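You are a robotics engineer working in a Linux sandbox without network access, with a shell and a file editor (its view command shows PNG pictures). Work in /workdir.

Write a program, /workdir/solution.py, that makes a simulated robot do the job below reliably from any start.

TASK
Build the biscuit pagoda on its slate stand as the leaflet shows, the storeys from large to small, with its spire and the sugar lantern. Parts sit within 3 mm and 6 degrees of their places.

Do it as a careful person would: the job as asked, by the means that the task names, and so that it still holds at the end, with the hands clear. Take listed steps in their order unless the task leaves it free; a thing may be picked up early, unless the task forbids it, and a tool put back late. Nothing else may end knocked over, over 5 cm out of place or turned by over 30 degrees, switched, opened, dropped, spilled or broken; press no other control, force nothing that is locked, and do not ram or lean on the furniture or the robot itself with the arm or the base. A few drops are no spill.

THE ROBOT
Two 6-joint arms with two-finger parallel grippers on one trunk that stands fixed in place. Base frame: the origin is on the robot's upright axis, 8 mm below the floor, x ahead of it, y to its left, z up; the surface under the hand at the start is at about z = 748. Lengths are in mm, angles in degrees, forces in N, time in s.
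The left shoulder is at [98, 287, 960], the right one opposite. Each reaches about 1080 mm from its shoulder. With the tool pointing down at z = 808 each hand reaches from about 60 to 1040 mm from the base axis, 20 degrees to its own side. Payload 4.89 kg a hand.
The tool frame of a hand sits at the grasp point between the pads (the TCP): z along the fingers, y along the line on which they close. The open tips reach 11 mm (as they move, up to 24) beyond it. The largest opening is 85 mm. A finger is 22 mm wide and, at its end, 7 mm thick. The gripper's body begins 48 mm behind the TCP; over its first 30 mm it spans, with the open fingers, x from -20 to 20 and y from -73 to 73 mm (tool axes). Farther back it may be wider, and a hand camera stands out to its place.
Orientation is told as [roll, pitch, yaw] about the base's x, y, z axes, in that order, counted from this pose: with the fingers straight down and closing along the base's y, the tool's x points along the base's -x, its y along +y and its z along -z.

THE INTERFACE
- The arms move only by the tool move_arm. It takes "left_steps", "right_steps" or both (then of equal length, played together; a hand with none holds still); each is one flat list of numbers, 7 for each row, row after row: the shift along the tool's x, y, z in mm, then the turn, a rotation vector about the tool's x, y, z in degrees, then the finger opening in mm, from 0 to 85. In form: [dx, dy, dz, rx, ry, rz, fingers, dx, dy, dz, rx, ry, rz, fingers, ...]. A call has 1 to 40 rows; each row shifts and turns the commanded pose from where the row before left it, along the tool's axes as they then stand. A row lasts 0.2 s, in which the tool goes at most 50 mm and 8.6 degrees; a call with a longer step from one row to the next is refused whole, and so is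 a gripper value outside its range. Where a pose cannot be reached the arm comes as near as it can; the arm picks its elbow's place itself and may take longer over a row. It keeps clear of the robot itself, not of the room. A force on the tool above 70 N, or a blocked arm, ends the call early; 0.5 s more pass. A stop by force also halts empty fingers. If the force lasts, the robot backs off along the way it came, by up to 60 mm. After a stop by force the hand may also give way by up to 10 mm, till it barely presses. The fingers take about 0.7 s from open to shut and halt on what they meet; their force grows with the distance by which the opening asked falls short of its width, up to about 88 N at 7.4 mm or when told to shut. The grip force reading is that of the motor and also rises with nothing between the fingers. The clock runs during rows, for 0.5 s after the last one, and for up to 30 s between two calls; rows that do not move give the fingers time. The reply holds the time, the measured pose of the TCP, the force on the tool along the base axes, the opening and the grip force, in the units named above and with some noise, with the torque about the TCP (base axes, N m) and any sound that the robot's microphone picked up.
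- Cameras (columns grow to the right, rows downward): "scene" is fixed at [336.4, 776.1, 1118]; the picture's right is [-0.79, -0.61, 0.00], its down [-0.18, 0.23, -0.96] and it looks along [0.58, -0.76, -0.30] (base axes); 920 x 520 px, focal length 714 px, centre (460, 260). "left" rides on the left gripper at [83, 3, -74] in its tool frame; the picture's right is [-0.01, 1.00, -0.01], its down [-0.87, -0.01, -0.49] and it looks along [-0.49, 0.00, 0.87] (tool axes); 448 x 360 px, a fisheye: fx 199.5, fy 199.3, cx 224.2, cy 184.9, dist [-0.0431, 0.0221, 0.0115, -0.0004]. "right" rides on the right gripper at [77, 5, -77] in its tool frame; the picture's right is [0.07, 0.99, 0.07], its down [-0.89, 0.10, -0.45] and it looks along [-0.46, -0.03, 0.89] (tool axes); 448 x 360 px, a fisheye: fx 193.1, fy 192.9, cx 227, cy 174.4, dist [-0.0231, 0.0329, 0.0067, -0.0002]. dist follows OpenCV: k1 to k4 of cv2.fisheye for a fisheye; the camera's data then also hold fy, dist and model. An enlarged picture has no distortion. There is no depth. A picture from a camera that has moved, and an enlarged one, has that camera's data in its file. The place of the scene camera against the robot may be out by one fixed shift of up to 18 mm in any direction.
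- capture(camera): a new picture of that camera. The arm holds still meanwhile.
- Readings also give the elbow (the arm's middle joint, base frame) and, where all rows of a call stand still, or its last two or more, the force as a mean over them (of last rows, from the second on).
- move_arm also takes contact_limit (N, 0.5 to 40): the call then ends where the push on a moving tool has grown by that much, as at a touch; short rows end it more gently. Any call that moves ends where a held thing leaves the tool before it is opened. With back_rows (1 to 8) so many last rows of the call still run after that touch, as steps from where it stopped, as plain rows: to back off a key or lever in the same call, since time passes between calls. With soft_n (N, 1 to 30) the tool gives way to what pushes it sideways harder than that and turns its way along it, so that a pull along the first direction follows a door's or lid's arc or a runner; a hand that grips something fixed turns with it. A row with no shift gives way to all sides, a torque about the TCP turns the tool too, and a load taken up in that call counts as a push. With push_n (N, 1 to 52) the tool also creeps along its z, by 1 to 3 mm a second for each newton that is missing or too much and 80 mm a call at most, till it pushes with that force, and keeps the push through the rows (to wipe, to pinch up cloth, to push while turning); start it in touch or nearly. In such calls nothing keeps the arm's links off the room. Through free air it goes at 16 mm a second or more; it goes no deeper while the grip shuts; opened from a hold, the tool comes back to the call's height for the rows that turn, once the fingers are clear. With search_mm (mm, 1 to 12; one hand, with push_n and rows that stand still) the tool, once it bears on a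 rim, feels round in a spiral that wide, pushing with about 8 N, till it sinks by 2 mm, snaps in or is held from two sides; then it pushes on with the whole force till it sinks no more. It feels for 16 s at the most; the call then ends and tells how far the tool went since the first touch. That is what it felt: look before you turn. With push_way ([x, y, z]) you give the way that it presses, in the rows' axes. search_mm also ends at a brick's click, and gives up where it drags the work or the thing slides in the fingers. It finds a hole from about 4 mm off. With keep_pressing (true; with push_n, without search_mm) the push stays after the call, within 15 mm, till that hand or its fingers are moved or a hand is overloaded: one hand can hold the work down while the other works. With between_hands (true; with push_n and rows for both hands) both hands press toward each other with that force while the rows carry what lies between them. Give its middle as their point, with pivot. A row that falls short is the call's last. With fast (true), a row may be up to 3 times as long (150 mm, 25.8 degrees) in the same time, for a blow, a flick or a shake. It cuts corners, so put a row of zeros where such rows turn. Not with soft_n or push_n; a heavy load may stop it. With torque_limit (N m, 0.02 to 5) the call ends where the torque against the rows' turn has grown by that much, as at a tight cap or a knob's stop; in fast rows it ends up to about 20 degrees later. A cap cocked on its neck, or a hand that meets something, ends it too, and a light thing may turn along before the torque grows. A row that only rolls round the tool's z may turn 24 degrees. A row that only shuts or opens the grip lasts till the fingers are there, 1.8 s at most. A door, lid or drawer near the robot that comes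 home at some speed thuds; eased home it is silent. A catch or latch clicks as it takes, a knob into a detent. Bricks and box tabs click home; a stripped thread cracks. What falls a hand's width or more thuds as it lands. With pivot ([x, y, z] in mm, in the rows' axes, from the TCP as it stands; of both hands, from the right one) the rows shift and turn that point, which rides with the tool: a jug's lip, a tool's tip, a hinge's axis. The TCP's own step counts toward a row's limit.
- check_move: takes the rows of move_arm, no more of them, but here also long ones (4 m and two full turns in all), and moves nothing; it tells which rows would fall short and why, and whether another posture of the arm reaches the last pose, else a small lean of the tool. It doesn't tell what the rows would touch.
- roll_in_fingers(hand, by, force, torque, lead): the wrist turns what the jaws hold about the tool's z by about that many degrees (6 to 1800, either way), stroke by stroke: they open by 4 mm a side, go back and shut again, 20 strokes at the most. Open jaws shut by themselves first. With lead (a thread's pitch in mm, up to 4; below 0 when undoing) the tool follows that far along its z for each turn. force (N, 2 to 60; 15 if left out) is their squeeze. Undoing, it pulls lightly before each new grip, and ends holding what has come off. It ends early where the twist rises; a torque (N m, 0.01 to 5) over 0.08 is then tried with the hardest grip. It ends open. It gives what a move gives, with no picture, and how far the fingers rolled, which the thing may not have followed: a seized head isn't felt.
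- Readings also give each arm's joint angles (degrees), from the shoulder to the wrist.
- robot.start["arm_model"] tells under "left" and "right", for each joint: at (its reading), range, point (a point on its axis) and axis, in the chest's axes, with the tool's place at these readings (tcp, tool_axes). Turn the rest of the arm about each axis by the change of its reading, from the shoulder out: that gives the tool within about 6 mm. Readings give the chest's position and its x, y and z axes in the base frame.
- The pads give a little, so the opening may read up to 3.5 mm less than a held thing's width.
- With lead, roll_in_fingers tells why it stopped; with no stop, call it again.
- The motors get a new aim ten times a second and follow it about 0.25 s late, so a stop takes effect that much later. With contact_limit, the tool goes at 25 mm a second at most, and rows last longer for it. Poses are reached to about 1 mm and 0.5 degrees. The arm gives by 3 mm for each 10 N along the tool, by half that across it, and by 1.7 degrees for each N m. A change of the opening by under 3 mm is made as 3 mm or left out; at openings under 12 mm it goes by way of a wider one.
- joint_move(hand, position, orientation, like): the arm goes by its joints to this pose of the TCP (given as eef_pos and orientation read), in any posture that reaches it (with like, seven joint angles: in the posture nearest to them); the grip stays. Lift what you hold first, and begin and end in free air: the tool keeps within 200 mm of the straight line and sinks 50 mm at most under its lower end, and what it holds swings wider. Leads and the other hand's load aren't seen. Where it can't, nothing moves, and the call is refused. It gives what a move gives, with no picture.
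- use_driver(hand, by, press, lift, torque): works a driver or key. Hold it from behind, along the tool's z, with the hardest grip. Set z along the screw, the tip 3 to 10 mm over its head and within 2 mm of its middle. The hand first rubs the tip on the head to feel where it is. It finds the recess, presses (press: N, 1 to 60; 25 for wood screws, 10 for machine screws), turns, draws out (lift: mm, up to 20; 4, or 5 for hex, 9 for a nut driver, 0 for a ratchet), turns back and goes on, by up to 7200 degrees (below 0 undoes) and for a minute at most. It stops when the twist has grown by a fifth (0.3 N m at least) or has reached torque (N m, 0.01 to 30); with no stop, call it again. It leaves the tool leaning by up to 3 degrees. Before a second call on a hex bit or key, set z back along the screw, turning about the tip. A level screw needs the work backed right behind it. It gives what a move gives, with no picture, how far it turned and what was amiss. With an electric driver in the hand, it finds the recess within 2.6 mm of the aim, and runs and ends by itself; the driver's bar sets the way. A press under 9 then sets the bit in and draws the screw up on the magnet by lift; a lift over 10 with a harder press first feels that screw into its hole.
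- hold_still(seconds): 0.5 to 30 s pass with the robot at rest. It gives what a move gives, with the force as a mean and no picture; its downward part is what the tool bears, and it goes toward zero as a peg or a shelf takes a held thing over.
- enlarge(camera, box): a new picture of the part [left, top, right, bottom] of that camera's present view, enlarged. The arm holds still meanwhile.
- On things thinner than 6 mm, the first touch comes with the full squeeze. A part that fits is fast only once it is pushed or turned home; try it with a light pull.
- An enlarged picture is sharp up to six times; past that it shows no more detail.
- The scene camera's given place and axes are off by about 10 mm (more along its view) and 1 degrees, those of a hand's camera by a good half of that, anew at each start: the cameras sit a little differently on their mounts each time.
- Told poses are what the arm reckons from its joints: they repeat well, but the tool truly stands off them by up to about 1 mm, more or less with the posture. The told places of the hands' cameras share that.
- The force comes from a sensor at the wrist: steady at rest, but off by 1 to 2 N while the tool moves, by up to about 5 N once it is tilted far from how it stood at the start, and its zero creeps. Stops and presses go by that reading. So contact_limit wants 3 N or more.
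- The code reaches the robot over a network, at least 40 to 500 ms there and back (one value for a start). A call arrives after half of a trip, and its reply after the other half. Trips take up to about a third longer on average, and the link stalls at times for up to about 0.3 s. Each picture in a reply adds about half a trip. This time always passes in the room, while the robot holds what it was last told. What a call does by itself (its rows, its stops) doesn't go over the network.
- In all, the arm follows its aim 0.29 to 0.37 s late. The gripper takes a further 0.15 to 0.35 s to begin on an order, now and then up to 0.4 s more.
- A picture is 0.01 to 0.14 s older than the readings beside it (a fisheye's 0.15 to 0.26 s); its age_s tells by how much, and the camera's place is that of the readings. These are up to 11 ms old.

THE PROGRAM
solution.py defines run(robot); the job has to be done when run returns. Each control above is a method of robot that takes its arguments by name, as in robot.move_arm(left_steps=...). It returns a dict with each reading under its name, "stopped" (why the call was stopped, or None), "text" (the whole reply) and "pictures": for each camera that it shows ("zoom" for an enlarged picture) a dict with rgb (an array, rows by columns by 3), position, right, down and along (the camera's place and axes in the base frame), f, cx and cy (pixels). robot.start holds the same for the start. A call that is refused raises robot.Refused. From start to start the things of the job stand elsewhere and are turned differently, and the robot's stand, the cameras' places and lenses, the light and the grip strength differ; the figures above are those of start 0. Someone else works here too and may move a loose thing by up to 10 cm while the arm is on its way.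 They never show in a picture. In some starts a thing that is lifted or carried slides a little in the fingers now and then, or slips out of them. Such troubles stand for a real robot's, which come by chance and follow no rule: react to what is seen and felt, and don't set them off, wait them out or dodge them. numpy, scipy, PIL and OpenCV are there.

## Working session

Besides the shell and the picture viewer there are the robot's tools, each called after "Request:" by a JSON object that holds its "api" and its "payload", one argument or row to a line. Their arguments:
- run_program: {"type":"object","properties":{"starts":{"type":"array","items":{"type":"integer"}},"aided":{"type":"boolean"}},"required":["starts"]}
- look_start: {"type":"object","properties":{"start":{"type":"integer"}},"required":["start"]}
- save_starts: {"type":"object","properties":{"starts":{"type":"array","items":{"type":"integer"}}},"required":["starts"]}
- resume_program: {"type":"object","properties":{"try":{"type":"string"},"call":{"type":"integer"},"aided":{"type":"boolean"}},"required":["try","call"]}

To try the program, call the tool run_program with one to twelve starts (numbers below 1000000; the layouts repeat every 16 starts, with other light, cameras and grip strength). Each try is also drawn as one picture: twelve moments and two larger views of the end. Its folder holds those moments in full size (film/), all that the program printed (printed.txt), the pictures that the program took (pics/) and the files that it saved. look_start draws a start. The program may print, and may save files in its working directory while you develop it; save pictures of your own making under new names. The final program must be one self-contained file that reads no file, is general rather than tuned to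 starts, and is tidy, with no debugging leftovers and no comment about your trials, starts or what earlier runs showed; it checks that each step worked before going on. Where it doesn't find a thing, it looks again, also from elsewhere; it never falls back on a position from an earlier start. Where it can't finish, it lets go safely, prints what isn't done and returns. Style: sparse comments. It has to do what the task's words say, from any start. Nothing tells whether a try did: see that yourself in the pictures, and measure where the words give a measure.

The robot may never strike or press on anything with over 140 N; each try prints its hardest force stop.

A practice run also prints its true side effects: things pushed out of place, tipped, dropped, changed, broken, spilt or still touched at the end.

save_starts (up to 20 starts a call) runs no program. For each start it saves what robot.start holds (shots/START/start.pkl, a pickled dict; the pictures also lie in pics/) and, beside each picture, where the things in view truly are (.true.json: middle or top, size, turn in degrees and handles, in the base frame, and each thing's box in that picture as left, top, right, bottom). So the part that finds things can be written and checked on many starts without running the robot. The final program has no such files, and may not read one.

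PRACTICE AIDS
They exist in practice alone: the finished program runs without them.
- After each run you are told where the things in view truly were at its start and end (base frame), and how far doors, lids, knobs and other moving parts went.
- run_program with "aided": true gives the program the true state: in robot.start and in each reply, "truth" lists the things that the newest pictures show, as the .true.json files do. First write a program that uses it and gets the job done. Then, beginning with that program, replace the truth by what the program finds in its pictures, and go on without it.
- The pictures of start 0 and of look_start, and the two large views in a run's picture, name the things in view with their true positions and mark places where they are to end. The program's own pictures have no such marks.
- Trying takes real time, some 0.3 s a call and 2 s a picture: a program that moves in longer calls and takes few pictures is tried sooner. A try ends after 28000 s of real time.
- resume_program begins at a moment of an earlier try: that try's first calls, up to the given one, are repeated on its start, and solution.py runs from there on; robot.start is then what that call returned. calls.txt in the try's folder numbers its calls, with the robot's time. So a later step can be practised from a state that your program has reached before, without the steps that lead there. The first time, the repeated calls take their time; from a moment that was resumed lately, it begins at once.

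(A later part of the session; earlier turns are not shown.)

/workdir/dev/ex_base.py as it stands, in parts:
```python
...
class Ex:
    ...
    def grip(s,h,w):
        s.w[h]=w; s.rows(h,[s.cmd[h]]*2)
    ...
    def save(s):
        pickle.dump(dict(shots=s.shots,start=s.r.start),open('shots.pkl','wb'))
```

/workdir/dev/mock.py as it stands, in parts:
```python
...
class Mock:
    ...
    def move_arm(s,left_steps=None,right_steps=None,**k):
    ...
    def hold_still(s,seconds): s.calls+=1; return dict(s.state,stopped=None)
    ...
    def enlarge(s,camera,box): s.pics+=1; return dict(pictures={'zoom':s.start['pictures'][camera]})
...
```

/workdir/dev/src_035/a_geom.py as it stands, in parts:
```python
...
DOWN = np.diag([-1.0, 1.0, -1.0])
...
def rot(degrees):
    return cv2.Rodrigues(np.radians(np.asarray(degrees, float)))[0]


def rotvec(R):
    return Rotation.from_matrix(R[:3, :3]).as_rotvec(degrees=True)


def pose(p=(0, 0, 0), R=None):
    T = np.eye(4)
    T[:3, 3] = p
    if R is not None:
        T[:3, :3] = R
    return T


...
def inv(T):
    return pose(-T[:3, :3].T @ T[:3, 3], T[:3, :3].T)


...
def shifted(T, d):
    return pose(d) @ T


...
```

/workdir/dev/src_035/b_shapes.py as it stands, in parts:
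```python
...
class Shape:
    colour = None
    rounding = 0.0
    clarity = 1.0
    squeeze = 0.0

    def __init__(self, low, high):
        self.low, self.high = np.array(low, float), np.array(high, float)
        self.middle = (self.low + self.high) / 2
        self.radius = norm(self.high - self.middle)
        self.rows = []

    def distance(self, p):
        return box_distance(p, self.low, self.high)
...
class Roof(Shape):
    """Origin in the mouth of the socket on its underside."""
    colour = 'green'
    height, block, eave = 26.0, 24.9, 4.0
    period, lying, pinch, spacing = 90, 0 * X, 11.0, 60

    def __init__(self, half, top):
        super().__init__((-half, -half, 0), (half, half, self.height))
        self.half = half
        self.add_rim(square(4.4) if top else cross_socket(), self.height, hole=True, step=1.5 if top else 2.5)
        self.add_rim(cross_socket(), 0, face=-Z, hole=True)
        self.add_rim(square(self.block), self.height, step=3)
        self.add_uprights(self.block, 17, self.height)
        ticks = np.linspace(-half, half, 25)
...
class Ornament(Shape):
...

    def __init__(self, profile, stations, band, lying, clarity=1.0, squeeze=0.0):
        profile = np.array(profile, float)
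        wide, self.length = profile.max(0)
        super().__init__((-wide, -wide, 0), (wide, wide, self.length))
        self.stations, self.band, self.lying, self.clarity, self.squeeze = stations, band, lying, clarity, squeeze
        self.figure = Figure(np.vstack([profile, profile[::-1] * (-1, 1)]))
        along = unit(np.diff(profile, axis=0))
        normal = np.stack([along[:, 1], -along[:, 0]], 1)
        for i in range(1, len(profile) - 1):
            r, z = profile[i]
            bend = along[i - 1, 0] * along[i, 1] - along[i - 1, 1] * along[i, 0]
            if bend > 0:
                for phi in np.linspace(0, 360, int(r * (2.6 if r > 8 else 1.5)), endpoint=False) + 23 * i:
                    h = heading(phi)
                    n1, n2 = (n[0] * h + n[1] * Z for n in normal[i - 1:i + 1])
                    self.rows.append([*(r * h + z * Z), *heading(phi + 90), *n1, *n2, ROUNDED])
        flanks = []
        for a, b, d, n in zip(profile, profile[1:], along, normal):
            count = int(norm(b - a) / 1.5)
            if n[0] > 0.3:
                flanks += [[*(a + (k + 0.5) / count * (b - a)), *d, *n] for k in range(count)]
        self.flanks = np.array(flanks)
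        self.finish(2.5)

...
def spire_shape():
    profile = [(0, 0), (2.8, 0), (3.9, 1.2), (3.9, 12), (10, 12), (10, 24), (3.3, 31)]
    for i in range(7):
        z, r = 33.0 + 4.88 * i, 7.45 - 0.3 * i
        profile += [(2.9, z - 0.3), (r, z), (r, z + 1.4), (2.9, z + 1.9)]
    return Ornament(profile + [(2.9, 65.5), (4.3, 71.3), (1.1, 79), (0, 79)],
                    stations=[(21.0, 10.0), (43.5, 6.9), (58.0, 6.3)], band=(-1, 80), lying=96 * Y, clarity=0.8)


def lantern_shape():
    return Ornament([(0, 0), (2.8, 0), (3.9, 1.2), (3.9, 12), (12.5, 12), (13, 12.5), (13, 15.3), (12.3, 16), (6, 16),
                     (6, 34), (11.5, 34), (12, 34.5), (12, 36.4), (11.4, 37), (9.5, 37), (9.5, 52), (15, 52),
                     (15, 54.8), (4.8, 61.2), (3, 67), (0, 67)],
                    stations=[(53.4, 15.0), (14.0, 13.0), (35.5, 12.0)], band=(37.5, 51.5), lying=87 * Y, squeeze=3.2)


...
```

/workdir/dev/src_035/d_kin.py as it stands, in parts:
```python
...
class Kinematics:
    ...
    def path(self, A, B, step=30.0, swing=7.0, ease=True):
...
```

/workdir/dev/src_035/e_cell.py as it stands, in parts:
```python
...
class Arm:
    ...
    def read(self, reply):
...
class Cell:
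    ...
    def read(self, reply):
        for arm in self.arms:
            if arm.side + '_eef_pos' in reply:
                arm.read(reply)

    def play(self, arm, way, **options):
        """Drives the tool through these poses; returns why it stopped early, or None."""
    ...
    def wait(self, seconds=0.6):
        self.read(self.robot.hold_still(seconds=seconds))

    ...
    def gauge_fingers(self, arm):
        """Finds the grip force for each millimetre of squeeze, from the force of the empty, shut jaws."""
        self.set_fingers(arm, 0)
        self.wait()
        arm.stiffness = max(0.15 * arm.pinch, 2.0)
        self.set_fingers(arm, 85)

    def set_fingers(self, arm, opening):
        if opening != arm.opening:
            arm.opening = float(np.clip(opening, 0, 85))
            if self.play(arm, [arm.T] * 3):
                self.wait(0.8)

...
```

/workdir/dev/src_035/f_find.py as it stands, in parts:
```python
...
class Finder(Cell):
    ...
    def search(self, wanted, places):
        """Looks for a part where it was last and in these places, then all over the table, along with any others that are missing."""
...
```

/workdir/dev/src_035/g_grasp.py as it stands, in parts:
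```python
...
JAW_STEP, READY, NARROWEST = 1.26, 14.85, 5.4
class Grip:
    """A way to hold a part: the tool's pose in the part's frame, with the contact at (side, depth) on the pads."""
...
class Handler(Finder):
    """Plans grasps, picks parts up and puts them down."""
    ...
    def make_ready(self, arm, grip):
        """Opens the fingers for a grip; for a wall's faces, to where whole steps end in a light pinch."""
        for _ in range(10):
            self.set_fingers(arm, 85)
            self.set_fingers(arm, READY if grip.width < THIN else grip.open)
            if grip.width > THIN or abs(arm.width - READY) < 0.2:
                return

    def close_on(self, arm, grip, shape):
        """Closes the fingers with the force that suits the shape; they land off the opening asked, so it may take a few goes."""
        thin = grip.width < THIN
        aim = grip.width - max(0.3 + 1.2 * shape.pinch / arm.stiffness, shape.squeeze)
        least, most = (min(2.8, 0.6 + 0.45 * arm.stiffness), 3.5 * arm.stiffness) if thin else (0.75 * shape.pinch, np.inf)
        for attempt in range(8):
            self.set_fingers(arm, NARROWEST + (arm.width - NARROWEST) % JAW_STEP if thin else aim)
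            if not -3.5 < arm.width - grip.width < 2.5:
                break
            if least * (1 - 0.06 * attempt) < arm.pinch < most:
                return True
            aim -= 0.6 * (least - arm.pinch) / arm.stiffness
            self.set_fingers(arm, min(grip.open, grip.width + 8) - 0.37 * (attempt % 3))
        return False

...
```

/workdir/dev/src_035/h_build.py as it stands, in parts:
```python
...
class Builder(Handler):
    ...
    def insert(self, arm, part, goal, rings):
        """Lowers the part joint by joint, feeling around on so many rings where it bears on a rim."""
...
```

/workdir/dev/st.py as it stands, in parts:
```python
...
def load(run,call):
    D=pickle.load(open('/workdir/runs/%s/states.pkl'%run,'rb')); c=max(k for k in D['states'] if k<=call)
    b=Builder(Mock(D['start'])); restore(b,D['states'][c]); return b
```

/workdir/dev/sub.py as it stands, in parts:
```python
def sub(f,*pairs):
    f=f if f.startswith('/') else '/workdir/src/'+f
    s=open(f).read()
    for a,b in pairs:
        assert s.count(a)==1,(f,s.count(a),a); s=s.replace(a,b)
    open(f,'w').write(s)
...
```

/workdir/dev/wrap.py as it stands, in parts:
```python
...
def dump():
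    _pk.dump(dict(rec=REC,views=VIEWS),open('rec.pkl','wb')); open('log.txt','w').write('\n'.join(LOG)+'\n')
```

Request:
{"api": "resume_program", "payload": {
  "try": "036_start98",
  "call": 587
}}

```text
start 98: the program crashed; ended at 1164 s after 42 calls; force stops 0; side effects: the hand isn't clear of pagoda roof; picture: runs/039_start98/film.png
truly, at the start (base frame, mm): slate pagoda stand middle [904.0, 81.0, 758.0], turned -16.0 degrees; large wall biscuit middle [934.0, 183.0, 780.0], turned 156.0 degrees; large chocolate roof middle [938.0, -187.0, 759.0], turned -108.0 degrees; large wall biscuit middle [897.0, 394.0, 780.0], turned 156.0 degrees; middle wall biscuit middle [860.0, 314.0, 780.0], turned 156.0 degrees; small wall biscuit middle [824.0, 233.0, 780.0], turned -25.0 degrees; middle chocolate roof middle [920.0, -325.0, 759.0], turned -108.0 degrees; small wall biscuit middle [970.0, 264.0, 780.0], turned 156.0 degrees; small chocolate roof middle [776.0, -180.0, 759.0], turned -102.0 degrees; middle wall biscuit middle [1007.0, 344.0, 780.0], turned 156.0 degrees; gilded chocolate spire middle [626.0, -337.0, 743.0], turned 86.0 degrees; sugar lantern middle [780.0, -471.0, 766.0], turned 38.0 degrees; ornament holder middle [777.0, -303.0, 755.0], turned -95.0 degrees; biscuit holder middle [915.0, 289.0, 754.0], turned -24.0 degrees
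truly, at the end (base frame, mm): slate pagoda stand middle [904.0, 81.0, 758.0], turned -16.0 degrees; large wall biscuit middle [882.0, 88.0, 789.0], turned 74.0 degrees; large chocolate roof middle [881.0, 88.0, 821.0], turned -16.0 degrees; large wall biscuit middle [881.0, 88.0, 789.0], turned 164.0 degrees; middle wall biscuit middle [881.0, 88.0, 852.0], turned -107.0 degrees; small wall biscuit middle [824.0, 233.0, 780.0], turned -25.0 degrees; middle chocolate roof middle [920.0, -324.0, 759.0], turned -108.0 degrees; small wall biscuit middle [970.0, 264.0, 780.0], turned 156.0 degrees; small chocolate roof middle [776.0, -180.0, 759.0], turned -102.0 degrees; middle wall biscuit middle [881.0, 88.0, 852.0], turned 164.0 degrees; gilded chocolate spire middle [626.0, -337.0, 743.0], turned 86.0 degrees; sugar lantern middle [780.0, -471.0, 766.0], turned 38.0 degrees; ornament holder middle [777.0, -303.0, 755.0], turned -95.0 degrees; white prep board middle [882.0, 28.0, 741.0], turned -95.0 degrees; leaflet middle [1206.0, -45.0, 868.0], turned -104.0 degrees; black prep board middle [870.0, -14.0, 471.0], turned -95.0 degrees
[915.3, -323.1, 787.2] [0.2, -30.0, -18.4] 58.8 [1.4, 0.6, -0.8]
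50.8>47.0:46.8/0.1 52.0>47.0:46.8/0.0 50.8>46.6:47.2/0.1 51.2>46.6:47.2/0.0 51.2>46.3:46.4/3.2 51.2>46.3:46.4/1.3 50.4>46.1:46.8/0.7 51.6>46.1:46.8/0.2 50.4>45.9:46.4/4.9 51.2>45.9:46.4/2.7 50.4>45.7:46.4/5.6 51.2>45.7:46.4/2.1 50.4>45.5:46.4/6.9 51.2>45.5:46.4/2.8 50.4>45.3:46.4/6.3 51.2>45.3:46.0/8.0 51.2>45.1:46.0/9.1 50.8>45.1:46.0/9.5 50.8>44.9:46.0/9.4 52.0>44.9:55.2/0.1!
[1.5, 0.9, -1.1]
Traceback (most recent call last):
  File "solution.py", line 17, in run
    raise KeyError('experiment')
KeyError: 'experiment'
```

View /tmp/a.png

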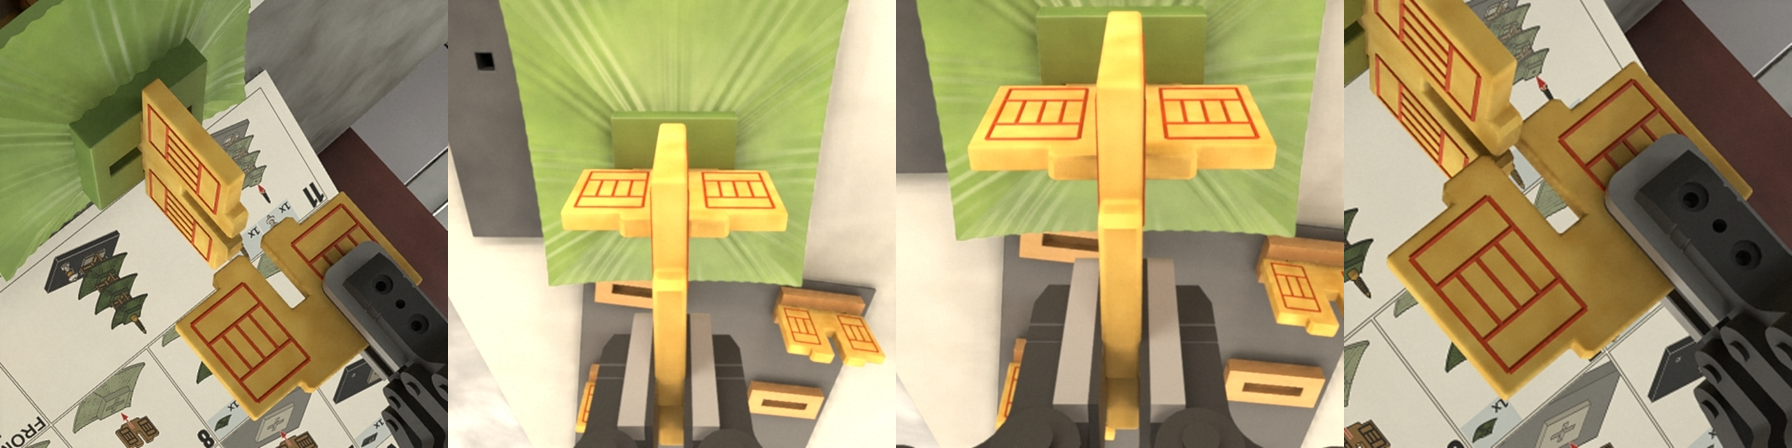

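```bash
cd /workdir && cat > solution.py <<'E'
def run(robot):
    s=robot.start
    def f(w,n=3):
        r=robot.move_arm(right_steps=[0,0,0,0,0,0,w]*n)
        return r
    out=[]
    for cmd in (45.1,44.9,44.7,44.5,44.2,43.9,43.6,43.3,43,42.5,42,41.5,41,40):
        for w0 in (51.5,52.3):
            f(56)
            a=f(w0)['right_width']
            r=f(cmd)
            out.append('%.1f>%.1f:%.1f/%.1f%s'%(a,cmd,r['right_width'],r['right_finger_force'],'!' if r['stopped'] else ''))
            if r['stopped']: break
        if r['stopped']: break
    print(' '.join(out)); print(r['right_ft_force'],r['stopped'])
    f(60); robot.enlarge(camera='right',box=[120,60,330,270])
    raise KeyError('experiment')
E
```

```text
(no output)
```

Request:
{"api": "resume_program", "payload": {
  "try": "036_start98",
  "call": 587
}}

```text
start 98: the program crashed; ended at 1110 s after 11 calls; force stops 0; side effects: pagoda roof broken; the hand isn't clear of pagoda roof; picture: runs/040_start98/film.png
truly, at the start (base frame, mm): slate pagoda stand middle [904.0, 81.0, 758.0], turned -16.0 degrees; large wall biscuit middle [934.0, 183.0, 780.0], turned 156.0 degrees; large chocolate roof middle [938.0, -187.0, 759.0], turned -108.0 degrees; large wall biscuit middle [897.0, 394.0, 780.0], turned 156.0 degrees; middle wall biscuit middle [860.0, 314.0, 780.0], turned 156.0 degrees; small wall biscuit middle [824.0, 233.0, 780.0], turned -25.0 degrees; middle chocolate roof middle [920.0, -325.0, 759.0], turned -108.0 degrees; small wall biscuit middle [970.0, 264.0, 780.0], turned 156.0 degrees; small chocolate roof middle [776.0, -180.0, 759.0], turned -102.0 degrees; middle wall biscuit middle [1007.0, 344.0, 780.0], turned 156.0 degrees; gilded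 chocolate spire middle [626.0, -337.0, 743.0], turned 86.0 degrees; sugar lantern middle [780.0, -471.0, 766.0], turned 38.0 degrees; ornament holder middle [777.0, -303.0, 755.0], turned -95.0 degrees; biscuit holder middle [915.0, 289.0, 754.0], turned -24.0 degrees
truly, at the end (base frame, mm): slate pagoda stand middle [904.0, 81.0, 758.0], turned -16.0 degrees; large wall biscuit middle [882.0, 88.0, 789.0], turned 74.0 degrees; large chocolate roof middle [881.0, 88.0, 821.0], turned -16.0 degrees; large wall biscuit middle [881.0, 88.0, 789.0], turned 164.0 degrees; middle wall biscuit middle [881.0, 88.0, 852.0], turned -107.0 degrees; small wall biscuit middle [824.0, 233.0, 780.0], turned -25.0 degrees; middle chocolate roof middle [920.0, -324.0, 759.0], turned -108.0 degrees; small wall biscuit middle [970.0, 264.0, 780.0], turned 156.0 degrees; small chocolate roof middle [776.0, -180.0, 759.0], turned -102.0 degrees; middle wall biscuit middle [881.0, 88.0, 852.0], turned 164.0 degrees; gilded chocolate spire middle [626.0, -337.0, 743.0], turned 86.0 degrees; sugar lantern middle [780.0, -471.0, 766.0], turned 38.0 degrees; ornament holder middle [777.0, -303.0, 755.0], turned -95.0 degrees; white prep board middle [882.0, 28.0, 741.0], turned -95.0 degrees; leaflet middle [1206.0, -45.0, 868.0], turned -104.0 degrees; black prep board middle [870.0, -14.0, 471.0], turned -95.0 degrees
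52.0>45.1:46.0/9.9 52.8>45.1:46.0/9.7 52.0>44.9:45.2/0.0!
[1.8, 1.1, -1.1] stopped in row 3 (right hand): the held thing left the tool; the commanded pose is now the measured one
Traceback (most recent call last):
  File "solution.py", line 17, in run
    raise KeyError('experiment')
KeyError: 'experiment'
```

```bash
cd /workdir && cat src/a_geom.py > solution.py && cat >> solution.py <<'E'
def run(robot):
    S={'r':robot.start,'w':58.0}
    def T():
        r=S['r']; return pose(r['right_eef_pos'],Rotation.from_euler('xyz',r['right_orientation'],degrees=True).as_matrix()@DOWN)
    def f(w,n=3):
        S['w']=w; S['r']=robot.move_arm(right_steps=[0,0,0,0,0,0,w]*n); return S['r']
    def go(G,n):
        A=T(); rv=rotvec(inv(A)@G)
        way=[pose(A[:3,3]+(G[:3,3]-A[:3,3])*k/n,A[:3,:3]@rot(rv*k/n)) for k in range(n+1)]
        rows=[]
        for a,b in zip(way,way[1:]):
            D=inv(a)@b; rows+=[float(x) for x in (*D[:3,3],*rotvec(D),S['w'])]
        S['r']=robot.move_arm(right_steps=rows); return '!' if S['r']['stopped'] else ''
    def weigh(t=0.6):
        S['r']=robot.hold_still(seconds=t); return S['r']['right_ft_force'][2]
    G=T(); rest=weigh()
    for cmd in (46.3,46.1,45.9,45.7,45.5,45.3):
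        f(56); f(51.5); r=f(cmd)
        o=['%.1f:%.1f/%.1f'%(cmd,r['right_width'],r['right_finger_force'])]
        o+=[go(shifted(G,4*Z),2),'w %.1f'%(rest-weigh()),'F %.1f'%S['r']['right_finger_force'],'w10s %.1f'%(rest-weigh(10)),'F %.1f'%S['r']['right_finger_force']]
        go(G,3); print(*o)
    f(60); weigh(1)
    go(shifted(G,60*Z),4)
    H=pose((776,-180,785.2),rot(-12*Z)@DOWN)
    go(shifted(H,60*Z),12); go(H,15); weigh(); go(H,2); print(S['r']['right_eef_pos'],S['r']['right_ft_force'])
    out=[]
    for cmd in (45.7,45.4,45.1,44.9,44.7,44.5,44.2,43.9,43.6,43.3,43,42.5,42,41.5,41,40):
        f(56); weigh(0.5)
        a=f(51.5)['right_width']
        r=f(cmd)
        out.append('%.1f>%.1f:%.1f/%.1f%s'%(a,cmd,r['right_width'],r['right_finger_force'],'!' if r['stopped'] else ''))
        if r['stopped']: break
    print(' '.join(out)); print(r['right_ft_force'],r['stopped'])
    raise KeyError('experiment')
E
```

```text
(no output)
```

Request:
{"api": "resume_program", "payload": {
  "try": "036_start98",
  "call": 587
}}

```text
start 98: the program crashed; ended at 1258 s after 70 calls; force stops 0; side effects: the hand isn't clear of pagoda roof; picture: runs/041_start98/film.png
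truly, at the start (base frame, mm): slate pagoda stand middle [904.0, 81.0, 758.0], turned -16.0 degrees; large wall biscuit middle [934.0, 183.0, 780.0], turned 156.0 degrees; large chocolate roof middle [938.0, -187.0, 759.0], turned -108.0 degrees; large wall biscuit middle [897.0, 394.0, 780.0], turned 156.0 degrees; middle wall biscuit middle [860.0, 314.0, 780.0], turned 156.0 degrees; small wall biscuit middle [824.0, 233.0, 780.0], turned -25.0 degrees; middle chocolate roof middle [920.0, -325.0, 759.0], turned -108.0 degrees; small wall biscuit middle [970.0, 264.0, 780.0], turned 156.0 degrees; small chocolate roof middle [776.0, -180.0, 759.0], turned -102.0 degrees; middle wall biscuit middle [1007.0, 344.0, 780.0], turned 156.0 degrees; gilded chocolate spire middle [626.0, -337.0, 743.0], turned 86.0 degrees; sugar lantern middle [780.0, -471.0, 766.0], turned 38.0 degrees; ornament holder middle [777.0, -303.0, 755.0], turned -95.0 degrees; biscuit holder middle [915.0, 289.0, 754.0], turned -24.0 degrees
truly, at the end (base frame, mm): slate pagoda stand middle [904.0, 81.0, 758.0], turned -16.0 degrees; large wall biscuit middle [882.0, 88.0, 789.0], turned 74.0 degrees; large chocolate roof middle [881.0, 88.0, 821.0], turned -16.0 degrees; large wall biscuit middle [881.0, 88.0, 789.0], turned 164.0 degrees; middle wall biscuit middle [881.0, 88.0, 852.0], turned -107.0 degrees; small wall biscuit middle [824.0, 233.0, 780.0], turned -25.0 degrees; middle chocolate roof middle [920.0, -325.0, 759.0], turned -108.0 degrees; small wall biscuit middle [970.0, 264.0, 780.0], turned 156.0 degrees; small chocolate roof middle [776.0, -180.0, 759.0], turned -102.0 degrees; middle wall biscuit middle [881.0, 88.0, 852.0], turned 164.0 degrees; gilded chocolate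 spire middle [626.0, -337.0, 743.0], turned 86.0 degrees; sugar lantern middle [780.0, -471.0, 766.0], turned 38.0 degrees; ornament holder middle [777.0, -303.0, 755.0], turned -95.0 degrees; white prep board middle [882.0, 28.0, 741.0], turned -95.0 degrees; black prep board middle [870.0, -14.0, 471.0], turned -95.0 degrees; leaflet middle [1206.0, -45.0, 868.0], turned -104.0 degrees
46.3:46.8/0.2  w -0.6 F 0.0 w10s -0.3 F 0.1
46.1:46.4/3.6  w 1.2 F 3.8 w10s 1.1 F 3.8
45.9:46.4/0.7  w 1.7 F 1.4 w10s 2.0 F 1.0
45.7:46.0/6.2  w 1.0 F 6.3 w10s 1.1 F 5.9
45.5:46.4/2.6  w 1.5 F 2.1 w10s 1.6 F 3.0
45.3:46.0/7.4  w 1.4 F 7.4 w10s 1.4 F 8.3
[776.5, -179.8, 785.0] [1.5, -0.7, 0.6]
52.0>45.7:46.4/3.3 51.6>45.4:46.4/6.1 52.0>45.1:46.0/8.1 52.0>44.9:46.0/9.5 52.0>44.7:54.9/0.1!
[1.3, -0.4, 0.2] stopped in row 3 (right hand): the held thing left the tool; the commanded pose is now the measured one
Traceback (most recent call last):
  File "solution.py", line 130, in run
    raise KeyError('experiment')
KeyError: 'experiment'
```

```bash
cd /workdir && python - <<'E'
s=open('solution.py').read()
s=s.replace("for cmd in (46.3,46.1,45.9,45.7,45.5,45.3):","for cmd in ():")
s=s.replace("""        if r['stopped']: break
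    print(' '.join""","""        if r['stopped'] and r['right_width']<48: break
    print(' '.join""").replace("(45.7,45.4,45.1,44.9,44.7,44.5,44.2,43.9,43.6,43.3,43,42.5,42,41.5,41,40)","(45.1,44.9,44.7,44.5,44.2,43.9,43.6,43.3,43,42.5,42,41.5,41,40,39)")
open('solution.py','w').write(s)
E
```

```text
(no output)
```

Request:
{"api": "resume_program", "payload": {
  "try": "036_start98",
  "call": 587
}}

```text
start 98: the program crashed; ended at 1121 s after 16 calls; force stops 0; side effects: pagoda roof is still touched; picture: runs/042_start98/film.png
truly, at the start (base frame, mm): slate pagoda stand middle [904.0, 81.0, 758.0], turned -16.0 degrees; large wall biscuit middle [934.0, 183.0, 780.0], turned 156.0 degrees; large chocolate roof middle [938.0, -187.0, 759.0], turned -108.0 degrees; large wall biscuit middle [897.0, 394.0, 780.0], turned 156.0 degrees; middle wall biscuit middle [860.0, 314.0, 780.0], turned 156.0 degrees; small wall biscuit middle [824.0, 233.0, 780.0], turned -25.0 degrees; middle chocolate roof middle [920.0, -325.0, 759.0], turned -108.0 degrees; small wall biscuit middle [970.0, 264.0, 780.0], turned 156.0 degrees; small chocolate roof middle [776.0, -180.0, 759.0], turned -102.0 degrees; middle wall biscuit middle [1007.0, 344.0, 780.0], turned 156.0 degrees; gilded chocolate spire middle [626.0, -337.0, 743.0], turned 86.0 degrees; sugar lantern middle [780.0, -471.0, 766.0], turned 38.0 degrees; ornament holder middle [777.0, -303.0, 755.0], turned -95.0 degrees; biscuit holder middle [915.0, 289.0, 754.0], turned -24.0 degrees
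truly, at the end (base frame, mm): slate pagoda stand middle [904.0, 81.0, 758.0], turned -16.0 degrees; large wall biscuit middle [882.0, 88.0, 789.0], turned 74.0 degrees; large chocolate roof middle [881.0, 88.0, 821.0], turned -16.0 degrees; large wall biscuit middle [881.0, 88.0, 789.0], turned 164.0 degrees; middle wall biscuit middle [881.0, 88.0, 852.0], turned -107.0 degrees; small wall biscuit middle [824.0, 233.0, 780.0], turned -25.0 degrees; middle chocolate roof middle [920.0, -325.0, 759.0], turned -108.0 degrees; small wall biscuit middle [970.0, 264.0, 780.0], turned 156.0 degrees; small chocolate roof middle [776.0, -180.0, 759.0], turned -102.0 degrees; middle wall biscuit middle [881.0, 88.0, 852.0], turned 164.0 degrees; gilded chocolate spire middle [626.0, -337.0, 743.0], turned 86.0 degrees; sugar lantern middle [780.0, -471.0, 766.0], turned 38.0 degrees; ornament holder middle [777.0, -303.0, 755.0], turned -95.0 degrees; white prep board middle [882.0, 28.0, 741.0], turned -95.0 degrees; black prep board middle [870.0, -14.0, 471.0], turned -95.0 degrees; leaflet middle [1206.0, -45.0, 868.0], turned -104.0 degrees
[776.3, -179.7, 784.9] [1.1, -0.4, 0.2]
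52.0>45.1:46.0/9.8 52.0>44.9:45.6/5.9!
[0.5, -0.5, 0.5] stopped in row 3 (right hand): the held thing left the tool; the commanded pose is now the measured one
Traceback (most recent call last):
  File "solution.py", line 130, in run
    raise KeyError('experiment')
KeyError: 'experiment'
```

```bash
cd /workdir
cat > dev/rgrips.py <<'E'
import re,sys,glob,numpy as np
kind=sys.argv[1]; rows=[]
for p in sorted(glob.glob('runs/*/log.txt')):
    if p[5:8]<sys.argv[2]: continue
    L=open(p).read().split('\n'); shut={}; cur=None; last={}
    for l in L:
        m=re.search(r' mv (.) (\d+) .* w ([\d.]+) ([-\d.]+) ([-\d.]+)',l)
        if m:
            h,n,c,w,F=m.group(1),int(m.group(2)),*map(float,m.groups()[2:])
            if c==0 and h not in shut: shut[h]=F
            if cur and cur[0]==h and c<cur[1]+0.5 and last.get(h,(0,0))[0]>cur[1]+2 and h in shut: rows.append((shut[h],cur[1],c,w,F,last[h][1],p[5:-8]))
            last[h]=(c,w)
        m=re.search(r'> seize (\w+) (.*) Grip\(.* w([\d.]+) ',l)
        if m: cur=(m.group(1)[0],float(m.group(3))) if kind in m.group(2) else None
        if '< seize' in l or 'SETBACK in seize' in l: cur=None
import pickle; pickle.dump(rows,open('/tmp/rows.pkl','wb'))
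A=np.array([r[:6] for r in rows]); print(len(A))
from PIL import Image,ImageDraw
im=Image.new('RGB',(1400,520),'white'); d=ImageDraw.Draw(im)
def plot(x0,x,y,xr,yr,t):
    for k in range(6):
        X=x0+40+k*80; d.line([X,20,X,480],fill='#ddd'); d.text((X-8,485),'%.3g'%(xr[0]+(xr[1]-xr[0])*k/5),fill='black')
        Y=480-k*92; d.line([x0+40,Y,x0+440,Y],fill='#ddd'); d.text((x0+5,Y-5),'%.3g'%(yr[0]+(yr[1]-yr[0])*k/5),fill='black')
    d.text((x0+100,3),t,fill='black')
    for a,b,s in zip(x,y,A[:,0]):
        X=x0+40+400*(a-xr[0])/(xr[1]-xr[0]); Y=480-460*(b-yr[0])/(yr[1]-yr[0]); c=int(np.clip((s-20)/60,0,1)*255)
        d.ellipse([X-3,Y-3,X+3,Y+3],fill=(c,0,255-c))
plot(0,A[:,1]-A[:,2],A[:,4]/A[:,0],(0,5),(0,0.75),'F/shut vs squeeze')
plot(460,A[:,0],A[:,4],(0,100),(0,25),'F vs shut')
plot(920,A[:,1],A[:,4]/A[:,0]/0.15-(A[:,1]-A[:,2]),(np.floor(A[:,1].min()),np.floor(A[:,1].min())+5),(-2.5,2.5),'resid mm vs width')
im.save('/tmp/a.png')
E
python dev/rgrips.py roof 020
```

```text
123
```

View /tmp/a.png

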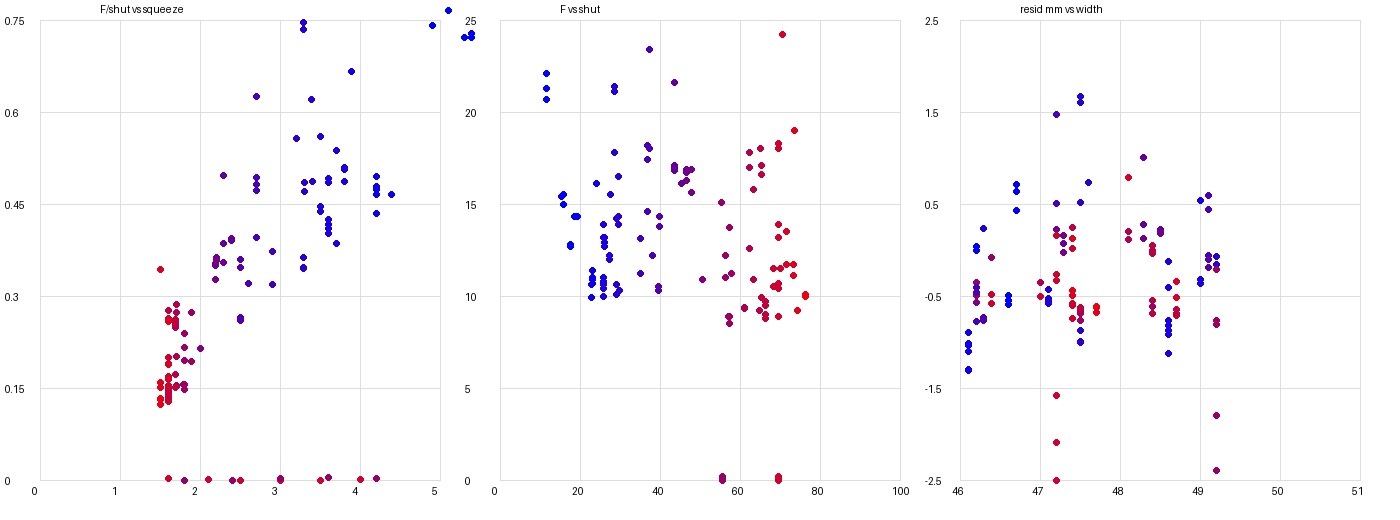

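```bash
cd /workdir && python - <<'E'
s=open('dev/rgrips.py').read()
s=s.replace("shut={}; cur","shut=gauged(p); cur").replace("if c==0 and h not in shut: shut[h]=F","pass")
s=s.replace("kind=sys.argv[1]","""import pickle
def gauged(p):
    try: st=pickle.load(open(p.replace('log.txt','states.pkl'),'rb'))['states']; a=next(iter(st.values()))['arms']; return dict(l=a[0]['stiffness']/0.15,r=a[1]['stiffness']/0.15)
    except Exception as e: return {}
kind=sys.argv[1]""")
s+="""
ok=A[:,4]>0.6; B=A[ok]
M=np.c_[B[:,4]/B[:,0],np.ones(len(B))]; y=B[:,1]-B[:,2]
c=np.linalg.lstsq(np.c_[y,np.ones(len(B))],M[:,0],rcond=None)[0]; print('F/shut = %.3f*(sq %+.2f)'%(c[0],c[1]/c[0]))
for g in (0.12,0.135,0.15):
    r=M[:,0]/g-y; print(g,np.percentile(r,[0,5,25,50,75,95,100]).round(2), 'strong',np.percentile(r[B[:,0]>55],[0,5,25,50,75,95,100]).round(2))
print('width read - model',np.percentile(B[:,3]-B[:,1],[0,5,50,95,100]).round(2))
print('shut',np.percentile(B[:,0],[0,5,25,50,75,95,100]).round(0))
for r in rows:
    if r[4]>19 or abs(r[4]/r[0]/0.135-(r[1]-r[2]))>0.9 and r[4]>0.6: print(*[round(x,1) if isinstance(x,float) else x for x in r])
"""
open('dev/rgrips.py','w').write(s)
E
python dev/rgrips.py roof 020
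```

```text
151
F/shut = 0.208*(sq -0.79)
0.12 [-0.58 -0.5  -0.25  0.41  0.84  3.01  6.91] strong [-0.58 -0.51 -0.4  -0.18  0.42  0.84  1.41]
0.135 [-0.98 -0.71 -0.49 -0.    0.49  2.29  5.38] strong [-0.71 -0.65 -0.53 -0.32  0.18  0.56  1.09]
0.15 [-1.31 -1.01 -0.63 -0.29  0.21  1.71  4.15] strong [-0.82 -0.75 -0.62 -0.44 -0.01  0.34  0.83]
width read - model [-1.   -0.41 -0.2   0.2   0.2 ]
shut [13. 15. 26. 44. 66. 71. 77.]
15.5 46.7 40.8 46.2 15.0 59.2 023_start12
15.5 46.7 40.8 46.2 15.5 59.2 023_start12
15.3 46.7 40.7 46.2 15.4 59.2 023_start12
22.8 46.1 41.9 46.0 9.9 58.4 023_start13
22.8 46.1 41.7 46.0 10.6 54.0 023_start13
29.0 47.6 44.2 47.2 17.8 60.1 023_start3
70.9 48.1 46.6 48.0 24.2 60.0 024_start22
29.0 47.5 44.2 47.2 21.4 60.1 024_start3
29.7 47.5 44.3 47.2 16.5 59.0 024_start3
29.0 47.5 44.2 47.2 21.1 59.0 024_start3
37.6 47.2 44.5 46.8 23.4 59.2 024_start39
13.3 48.9 42.0 48.5 21.3 60.9 024_start72
13.3 48.9 42.0 48.5 20.7 61.2 024_start72
13.3 48.9 42.0 48.5 22.1 61.2 024_start72
70.9 48.1 46.6 48.0 24.8 60.0 028_start22
70.9 48.1 46.6 48.3 24.5 60.0 028_start22
37.6 47.2 44.5 46.8 23.7 59.2 028_start39
37.6 47.2 44.5 46.8 23.1 59.2 028_start39
29.0 47.5 44.2 47.2 21.0 60.1 030_start3
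29.7 47.5 44.3 47.2 16.6 59.0 030_start3
29.0 47.5 44.2 47.2 21.2 59.0 030_start3
13.3 48.9 42.0 47.9 21.1 61.2 030_start72
13.3 48.9 42.0 48.5 21.1 61.2 030_start72
13.3 48.9 42.0 48.5 21.4 61.2 030_start72
13.3 48.9 42.0 48.5 21.0 61.2 030_start72
43.6 48.3 46.0 48.4 21.6 60.4 031_start20
36.8 49.1 46.4 48.8 18.2 60.7 035_start59
24.6 49.0 45.1 48.9 16.1 61.1 035_start81
```

View /tmp/a.png

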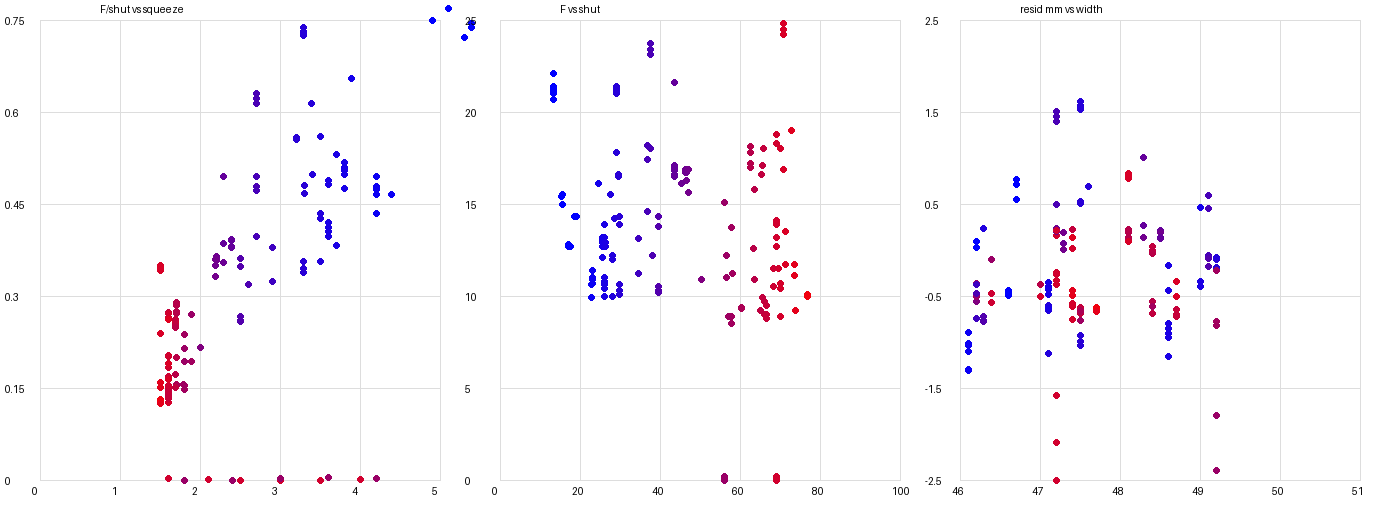

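```bash
cd /workdir && python dev/rgrips.py spire 024 >/dev/null; python - <<'E'
import pickle,itertools
rows=pickle.load(open('/tmp/rows.pkl','rb'))
for k,g in itertools.groupby(rows,key=lambda r:r[6]):
    g=list(g)
    if k[:3] in('024','031','035'): print(k,'shut %.0f'%g[0][0],' '.join('%.1f:%.1f/%.1f'%(r[1]-r[2],r[3]-r[1],r[4]) for r in g))
E
python dev/rgrips.py lantern 024 >/dev/null; python - <<'E'
import pickle,itertools
rows=pickle.load(open('/tmp/rows.pkl','rb'))
print(' '.join('%.0f:%.0f'%(r[0],r[4]) for r in rows if r[6][:3] in('024','031','035')))
E
grep -n "> seize right large roof" runs/024_start22/log.txt runs/035_start87/log.txt | cut -c1-120; grep "roof" runs/024_start22/log.txt | grep "> seize" | cut -c1-100; grep " 46.6 48" runs/024_start22/log.txt | head -2 | cut -c1-150
```

```text
024_start17 shut 30 2.5:-0.2/7.3 2.5:-1.0/5.2 2.6:-0.2/8.6
024_start20 shut 44 1.8:-0.7/4.4 2.0:-0.7/4.8 2.1:-0.7/6.0 1.8:-1.1/1.3 2.2:-1.1/4.6 2.4:-1.1/5.6
024_start22 shut 71 1.2:-0.1/6.1
024_start3 shut 29 2.5:-0.7/7.5
024_start32 shut 26 2.8:-0.5/5.7 2.9:-0.5/6.6
024_start34 shut 40 1.9:-0.6/5.9 1.9:-0.6/5.1 2.0:-0.6/5.7
024_start39 shut 38 2.0:-0.8/5.3 2.0:-0.8/6.2
024_start46 shut 64 1.3:-0.6/2.6 1.5:-0.6/6.7
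024_start72 shut 18 3.9:-0.7/7.8
031_start19 shut 30 2.5:-0.7/5.4 2.6:-0.7/4.5 2.8:-0.7/6.3
031_start20 shut 44 1.8:-0.2/7.3
031_start21 shut 66 1.3:0.1/5.6 1.3:0.1/7.3
031_start25 shut 19 3.7:-0.1/9.0
031_start26 shut 67 1.3:-0.8/4.6 1.4:-0.8/1.3 1.7:-0.8/5.9
031_start28 shut 18 3.9:-0.6/8.6
031_start31 shut 57 1.5:-0.2/4.8 1.5:-0.2/6.3
031_start45 shut 35 2.1:-0.3/5.4 2.2:-0.3/5.8
031_start75 shut 58 1.4:-0.7/1.6 1.7:-0.7/5.0 1.8:-0.7/5.3
035_start59 shut 37 2.0:-0.1/7.5
035_start80 shut 47 1.7:-0.1/3.1 1.9:-1.9/1.0 2.2:-1.9/0.8 2.7:-1.9/3.2 2.9:-2.3/5.2
035_start81 shut 26 2.7:-0.5/6.4
035_start82 shut 68 1.2:-0.6/2.9 1.4:-0.6/1.3 1.7:-0.6/5.6 1.2:-0.6/2.5 1.4:-0.6/7.3
035_start83 shut 60 1.4:-0.7/1.7 1.7:-0.7/5.3 1.7:-0.7/6.3
035_start84 shut 66 1.2:-0.2/7.1
035_start85 shut 77 1.2:-0.5/6.7
035_start86 shut 58 1.4:-0.2/5.6 1.4:-0.2/7.0
035_start87 shut 74 1.2:-0.6/2.9 1.3:-0.6/1.7 1.6:-0.6/5.9
035_start88 shut 72 1.2:-0.7/2.2 1.4:-0.7/1.0 1.7:-0.7/4.4 1.8:-0.7/2.5 2.0:-0.7/5.9
28:17 47:4 47:2 47:16 47:8 47:5 47:6 47:5 47:6 63:6 63:7 30:16 28:18 40:15 46:4 46:1 46:3 46:4 46:4 38:8 69:2 69:7 13:21 13:21 30:18 47:21 66:18 19:19 67:16 17:5 17:7 50:15 35:17 58:16 37:17 45:19 25:18 68:16 57:13 65:20 77:18 64:14 73:18 71:19 71:16
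runs/024_start22/log.txt:422:[351 738] > seize right large roof Grip([-3.28  0.   40.12] [180.  18. 180.] w48.1 c0.36) [
runs/035_start87/log.txt:445:[354 684] > seize right large roof Grip([-2.34  0.   39.43] [180.  12. 180.] w47.4 c0.24) [
[351 738] > seize right large roof Grip([-3.28  0.   40.12] [180.  18. 180.] w48.1 c0.36) [0. 0. 0.]
[551 1100] > seize right middle roof Grip([-3.28  0.   40.12] [180.  18. 180.] w48.1 c0.36) [0. 0. 0
[754 1468] > seize left small roof Grip([ 0.    0.   37.75] [180.   0. 180.] w48.1 c0.00) [0. 0. 0.]
[767 1498]  mv l 3  [754.1, -86.6, 797.5] [0.1, 0.1, 3.1] F [-0.5, 0.8, 1.7] w 46.6 48.0 24.2  
[768 1500]  mv l 7 15 [754.6, -86.7, 817.9] [0.1, 0.1, 3.1] F [-0.4, 0.9, -0.9] w 46.6 48.0 24.4  
```

```bash
cd /workdir && python - <<'E'
import re,glob
for p in sorted(glob.glob('runs/03[15]*/log.txt')+glob.glob('runs/024*/log.txt')):
    L=open(p).read().split('\n'); out=[]; held=None; lastF={}
    for i,l in enumerate(L):
        m=re.search(r'> seize (\w+) (.*) Grip',l)
        if m: held=(m.group(1)[0],m.group(2))
        if '< seize' in l and 'roof' in held[1]:
            fz=lambda l:float(re.search(r' F \[.*?, .*?, (.*?)\]',l).group(1))
            b=[fz(x) for x in L[i-3:i] if ' mv '+held[0] in x][-2:]; a=[fz(x) for x in L[i:i+4] if ' mv '+held[0] in x][:1]
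            if a: out.append('%s %.1f'%(held[1][0],sum(b)/len(b)-a[0]))
    print(p[5:-8],*out,end=' | ')
E
```

```text
024_start17 l 4.7 m 4.0 s 2.4 | 024_start20 l 2.0 m 0.8 s 0.7 | 024_start22 l 2.7 m 2.3 s 2.6 | 024_start3 l 3.3 m 1.8 s 2.3 | 024_start32 l 2.7 m 2.3 m 2.0 s 2.9 | 024_start34 l 2.4 m 2.0 s 2.9 | 024_start39 l 2.5 m 1.9 s 2.6 | 024_start46 l 3.3 m 2.1 s 1.8 | 024_start72 l 3.1 m 1.1 s 2.5 | 031_start19 l 2.6 m 2.4 s 2.8 | 031_start20 l 2.5 m 2.1 s 2.8 | 031_start21 l 2.5 m 2.4 s 2.6 | 031_start25 l 3.5 m 1.8 s 1.4 | 031_start26 l 2.6 m 2.0 s 2.4 | 031_start28 l 2.1 m 2.2 s 2.5 | 031_start31 l 1.6 m 2.6 s 1.9 | 031_start45 l 2.2 m 1.6 s 2.0 | 031_start59 | 031_start75 l 3.0 m 0.7 s 0.8 | 035_start59 l 2.6 l 2.6 m 2.2 s 3.0 s 3.2 | 035_start80 l 2.3 m 1.9 s 1.8 | 035_start81 l 2.1 m 2.8 s 2.1 | 035_start82 l 2.1 m 1.8 s 1.8 | 035_start83 l 3.2 m 1.3 s 1.7 | 035_start84 l 2.5 m 2.1 s 0.6 | 035_start85 l 2.5 m 1.8 s 3.0 | 035_start86 l 2.6 m 2.6 s 2.5 | 035_start87 l 2.4 m 2.2 s 2.7 | 035_start88 l 2.4 m 1.9 s 0.9 | 
```

```bash
cd /workdir && python - <<'E'
import sys; sys.path.insert(0,'dev')
from sub import sub
sub('src/b_shapes.py',("    squeeze = 0.0\n","    give = 0.0\n"),
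 ("    period, lying, pinch, spacing = 90, 0 * X, 11.0, 60\n","    period, lying, pinch, spacing = 90, 0 * X, 6.5, 60\n    give = -0.35\n"),
 ("clarity=1.0, squeeze=0.0):","give, clarity=1.0):"),
 ("self.lying, self.clarity, self.squeeze = stations, band, lying, clarity, squeeze","self.lying, self.give, self.clarity = stations, band, lying, give, clarity"),
 ("lying=96 * Y, clarity=0.8)","lying=96 * Y, give=0.5, clarity=0.8)"),
 ("lying=87 * Y, squeeze=3.2)","lying=87 * Y, give=2.4)"))
sub('src/g_grasp.py',
 ('''"""Closes the fingers with the force that suits the shape; they land off the opening asked, so it may take a few goes."""''',
  '''"""Works up to the light force that the shape needs; the fingers land off the opening asked, so it may take a few goes."""'''),
 ("aim = grip.width - max(0.3 + 1.2 * shape.pinch / arm.stiffness, shape.squeeze)","aim = grip.width - shape.give - shape.pinch / arm.stiffness"),
 ("for attempt in range(8):\n            self.set_fingers(arm, NARROWEST","for attempt in range(8 if thin else 14):\n            self.set_fingers(arm, NARROWEST"),
 ("if least * (1 - 0.06 * attempt) < arm.pinch < most:","if least - 0.14 * attempt < arm.pinch < most:"),
 ("aim -= 0.6 * (least - arm.pinch)","aim -= 0.35 * (least - arm.pinch)"))
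E
grep -n "squeeze\|\.give" src/*.py
cat > dev/ex10.py <<'E'
def run(robot):
    start=dict(robot.start)
    arm=Arm.__new__(Arm); arm.side=SIDE; arm.bias=np.zeros(3); arm.held=None; arm.opening=58.0; arm.read(start)
    h=Handler.__new__(Handler); h.robot=robot; h.arms=[arm]
    G=arm.T
    h.play(arm,[shifted(G,Z*10*k) for k in range(1,5)]); h.gauge_fingers(arm); h.play(arm,[shifted(G,Z*5*k) for k in range(7,-1,-1)]); h.wait(); h.play(arm,[G]*2)
    print('k',arm.stiffness)
    roof=Roof(50,True); grip=Grip((0,0,0),DOWN,WIDTH,0)
    seq=[]; sf=h.set_fingers
    def spy(a,w):
        sf(a,w)
        if w<WIDTH+1: seq.append('%.1f'%a.pinch)
    h.set_fingers=spy
    out=[]
    for n in range(14):
        h.make_ready(arm,grip); seq.clear(); ok=h.close_on(arm,grip,roof); out.append(','.join(seq)+('' if ok else 'X'))
    print(' | '.join(out)); h.set_fingers(arm,60)
    raise KeyError('experiment')
E
(cat src/*.py; echo "SIDE,WIDTH='right',46.4"; cat dev/ex10.py) > solution.py
```

```text
src/b_shapes.py:57:    squeeze = 0.0
src/b_shapes.py:219:    def __init__(self, profile, stations, band, lying, clarity=1.0, squeeze=0.0):
src/b_shapes.py:223:        self.stations, self.band, self.lying, self.clarity, self.squeeze = stations, band, lying, clarity, squeeze
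src/b_shapes.py:278:                    stations=[(53.4, 15.0), (14.0, 13.0), (35.5, 12.0)], band=(37.5, 51.5), lying=87 * Y, squeeze=3.2)
src/e_cell.py:164:        """Finds the grip force for each millimetre of squeeze, from the force of the empty, shut jaws."""
src/g_grasp.py:230:        aim = grip.width - max(0.3 + 1.2 * shape.pinch / arm.stiffness, shape.squeeze)Traceback (most recent call last):
  File "<stdin>", line 3, in <module>
  File "/workdir/dev/sub.py", line 3, in sub
    s=open(f).read()
      ~~~~^^^
FileNotFoundError: [Errno 2] No such file or directory: '/workdir/src/src/b_shapes.py'
```

Request:
{"api": "resume_program", "payload": {
  "try": "036_start98",
  "call": 587
}}

```text
start 98: the program crashed; ended at 1287 s after 106 calls; force stops 0; side effects: the hand isn't clear of pagoda roof; picture: runs/043_start98/film.png
truly, at the start (base frame, mm): slate pagoda stand middle [904.0, 81.0, 758.0], turned -16.0 degrees; large wall biscuit middle [934.0, 183.0, 780.0], turned 156.0 degrees; large chocolate roof middle [938.0, -187.0, 759.0], turned -108.0 degrees; large wall biscuit middle [897.0, 394.0, 780.0], turned 156.0 degrees; middle wall biscuit middle [860.0, 314.0, 780.0], turned 156.0 degrees; small wall biscuit middle [824.0, 233.0, 780.0], turned -25.0 degrees; middle chocolate roof middle [920.0, -325.0, 759.0], turned -108.0 degrees; small wall biscuit middle [970.0, 264.0, 780.0], turned 156.0 degrees; small chocolate roof middle [776.0, -180.0, 759.0], turned -102.0 degrees; middle wall biscuit middle [1007.0, 344.0, 780.0], turned 156.0 degrees; gilded chocolate spire middle [626.0, -337.0, 743.0], turned 86.0 degrees; sugar lantern middle [780.0, -471.0, 766.0], turned 38.0 degrees; ornament holder middle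 [777.0, -303.0, 755.0], turned -95.0 degrees; biscuit holder middle [915.0, 289.0, 754.0], turned -24.0 degrees
truly, at the end (base frame, mm): slate pagoda stand middle [904.0, 81.0, 758.0], turned -16.0 degrees; large wall biscuit middle [882.0, 88.0, 789.0], turned 74.0 degrees; large chocolate roof middle [881.0, 88.0, 821.0], turned -16.0 degrees; large wall biscuit middle [881.0, 88.0, 789.0], turned 164.0 degrees; middle wall biscuit middle [881.0, 88.0, 852.0], turned -107.0 degrees; small wall biscuit middle [824.0, 233.0, 780.0], turned -25.0 degrees; middle chocolate roof middle [920.0, -324.0, 759.0], turned -108.0 degrees; small wall biscuit middle [970.0, 264.0, 780.0], turned 156.0 degrees; small chocolate roof middle [776.0, -180.0, 759.0], turned -102.0 degrees; middle wall biscuit middle [881.0, 88.0, 852.0], turned 164.0 degrees; gilded chocolate spire middle [626.0, -337.0, 743.0], turned 86.0 degrees; sugar lantern middle [780.0, -471.0, 766.0], turned 38.0 degrees; ornament holder middle [777.0, -303.0, 755.0], turned -95.0 degrees; white prep board middle [882.0, 28.0, 741.0], turned -95.0 degrees; leaflet middle [1206.0, -45.0, 868.0], turned -104.0 degrees; black prep board middle [870.0, -14.0, 471.0], turned -95.0 degrees
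k 10.815
1.8,6.1,7.8 | 2.8,7.0,8.5 | 3.0,7.0,9.0 | 3.3,7.5,8.6 | 2.8,7.1,8.4 | 2.7,6.9,9.1 | 2.6,6.8,8.3 | 2.4,6.7,8.9 | 3.3,7.1,8.8 | 2.7,7.0,8.9 | 2.8,7.3,8.8 | 3.4,6.8,9.2 | 2.9,6.2,8.6 | 3.0,7.3,8.4
Traceback (most recent call last):
  File "solution.py", line 2182, in run
    raise KeyError('experiment')
KeyError: 'experiment'
```

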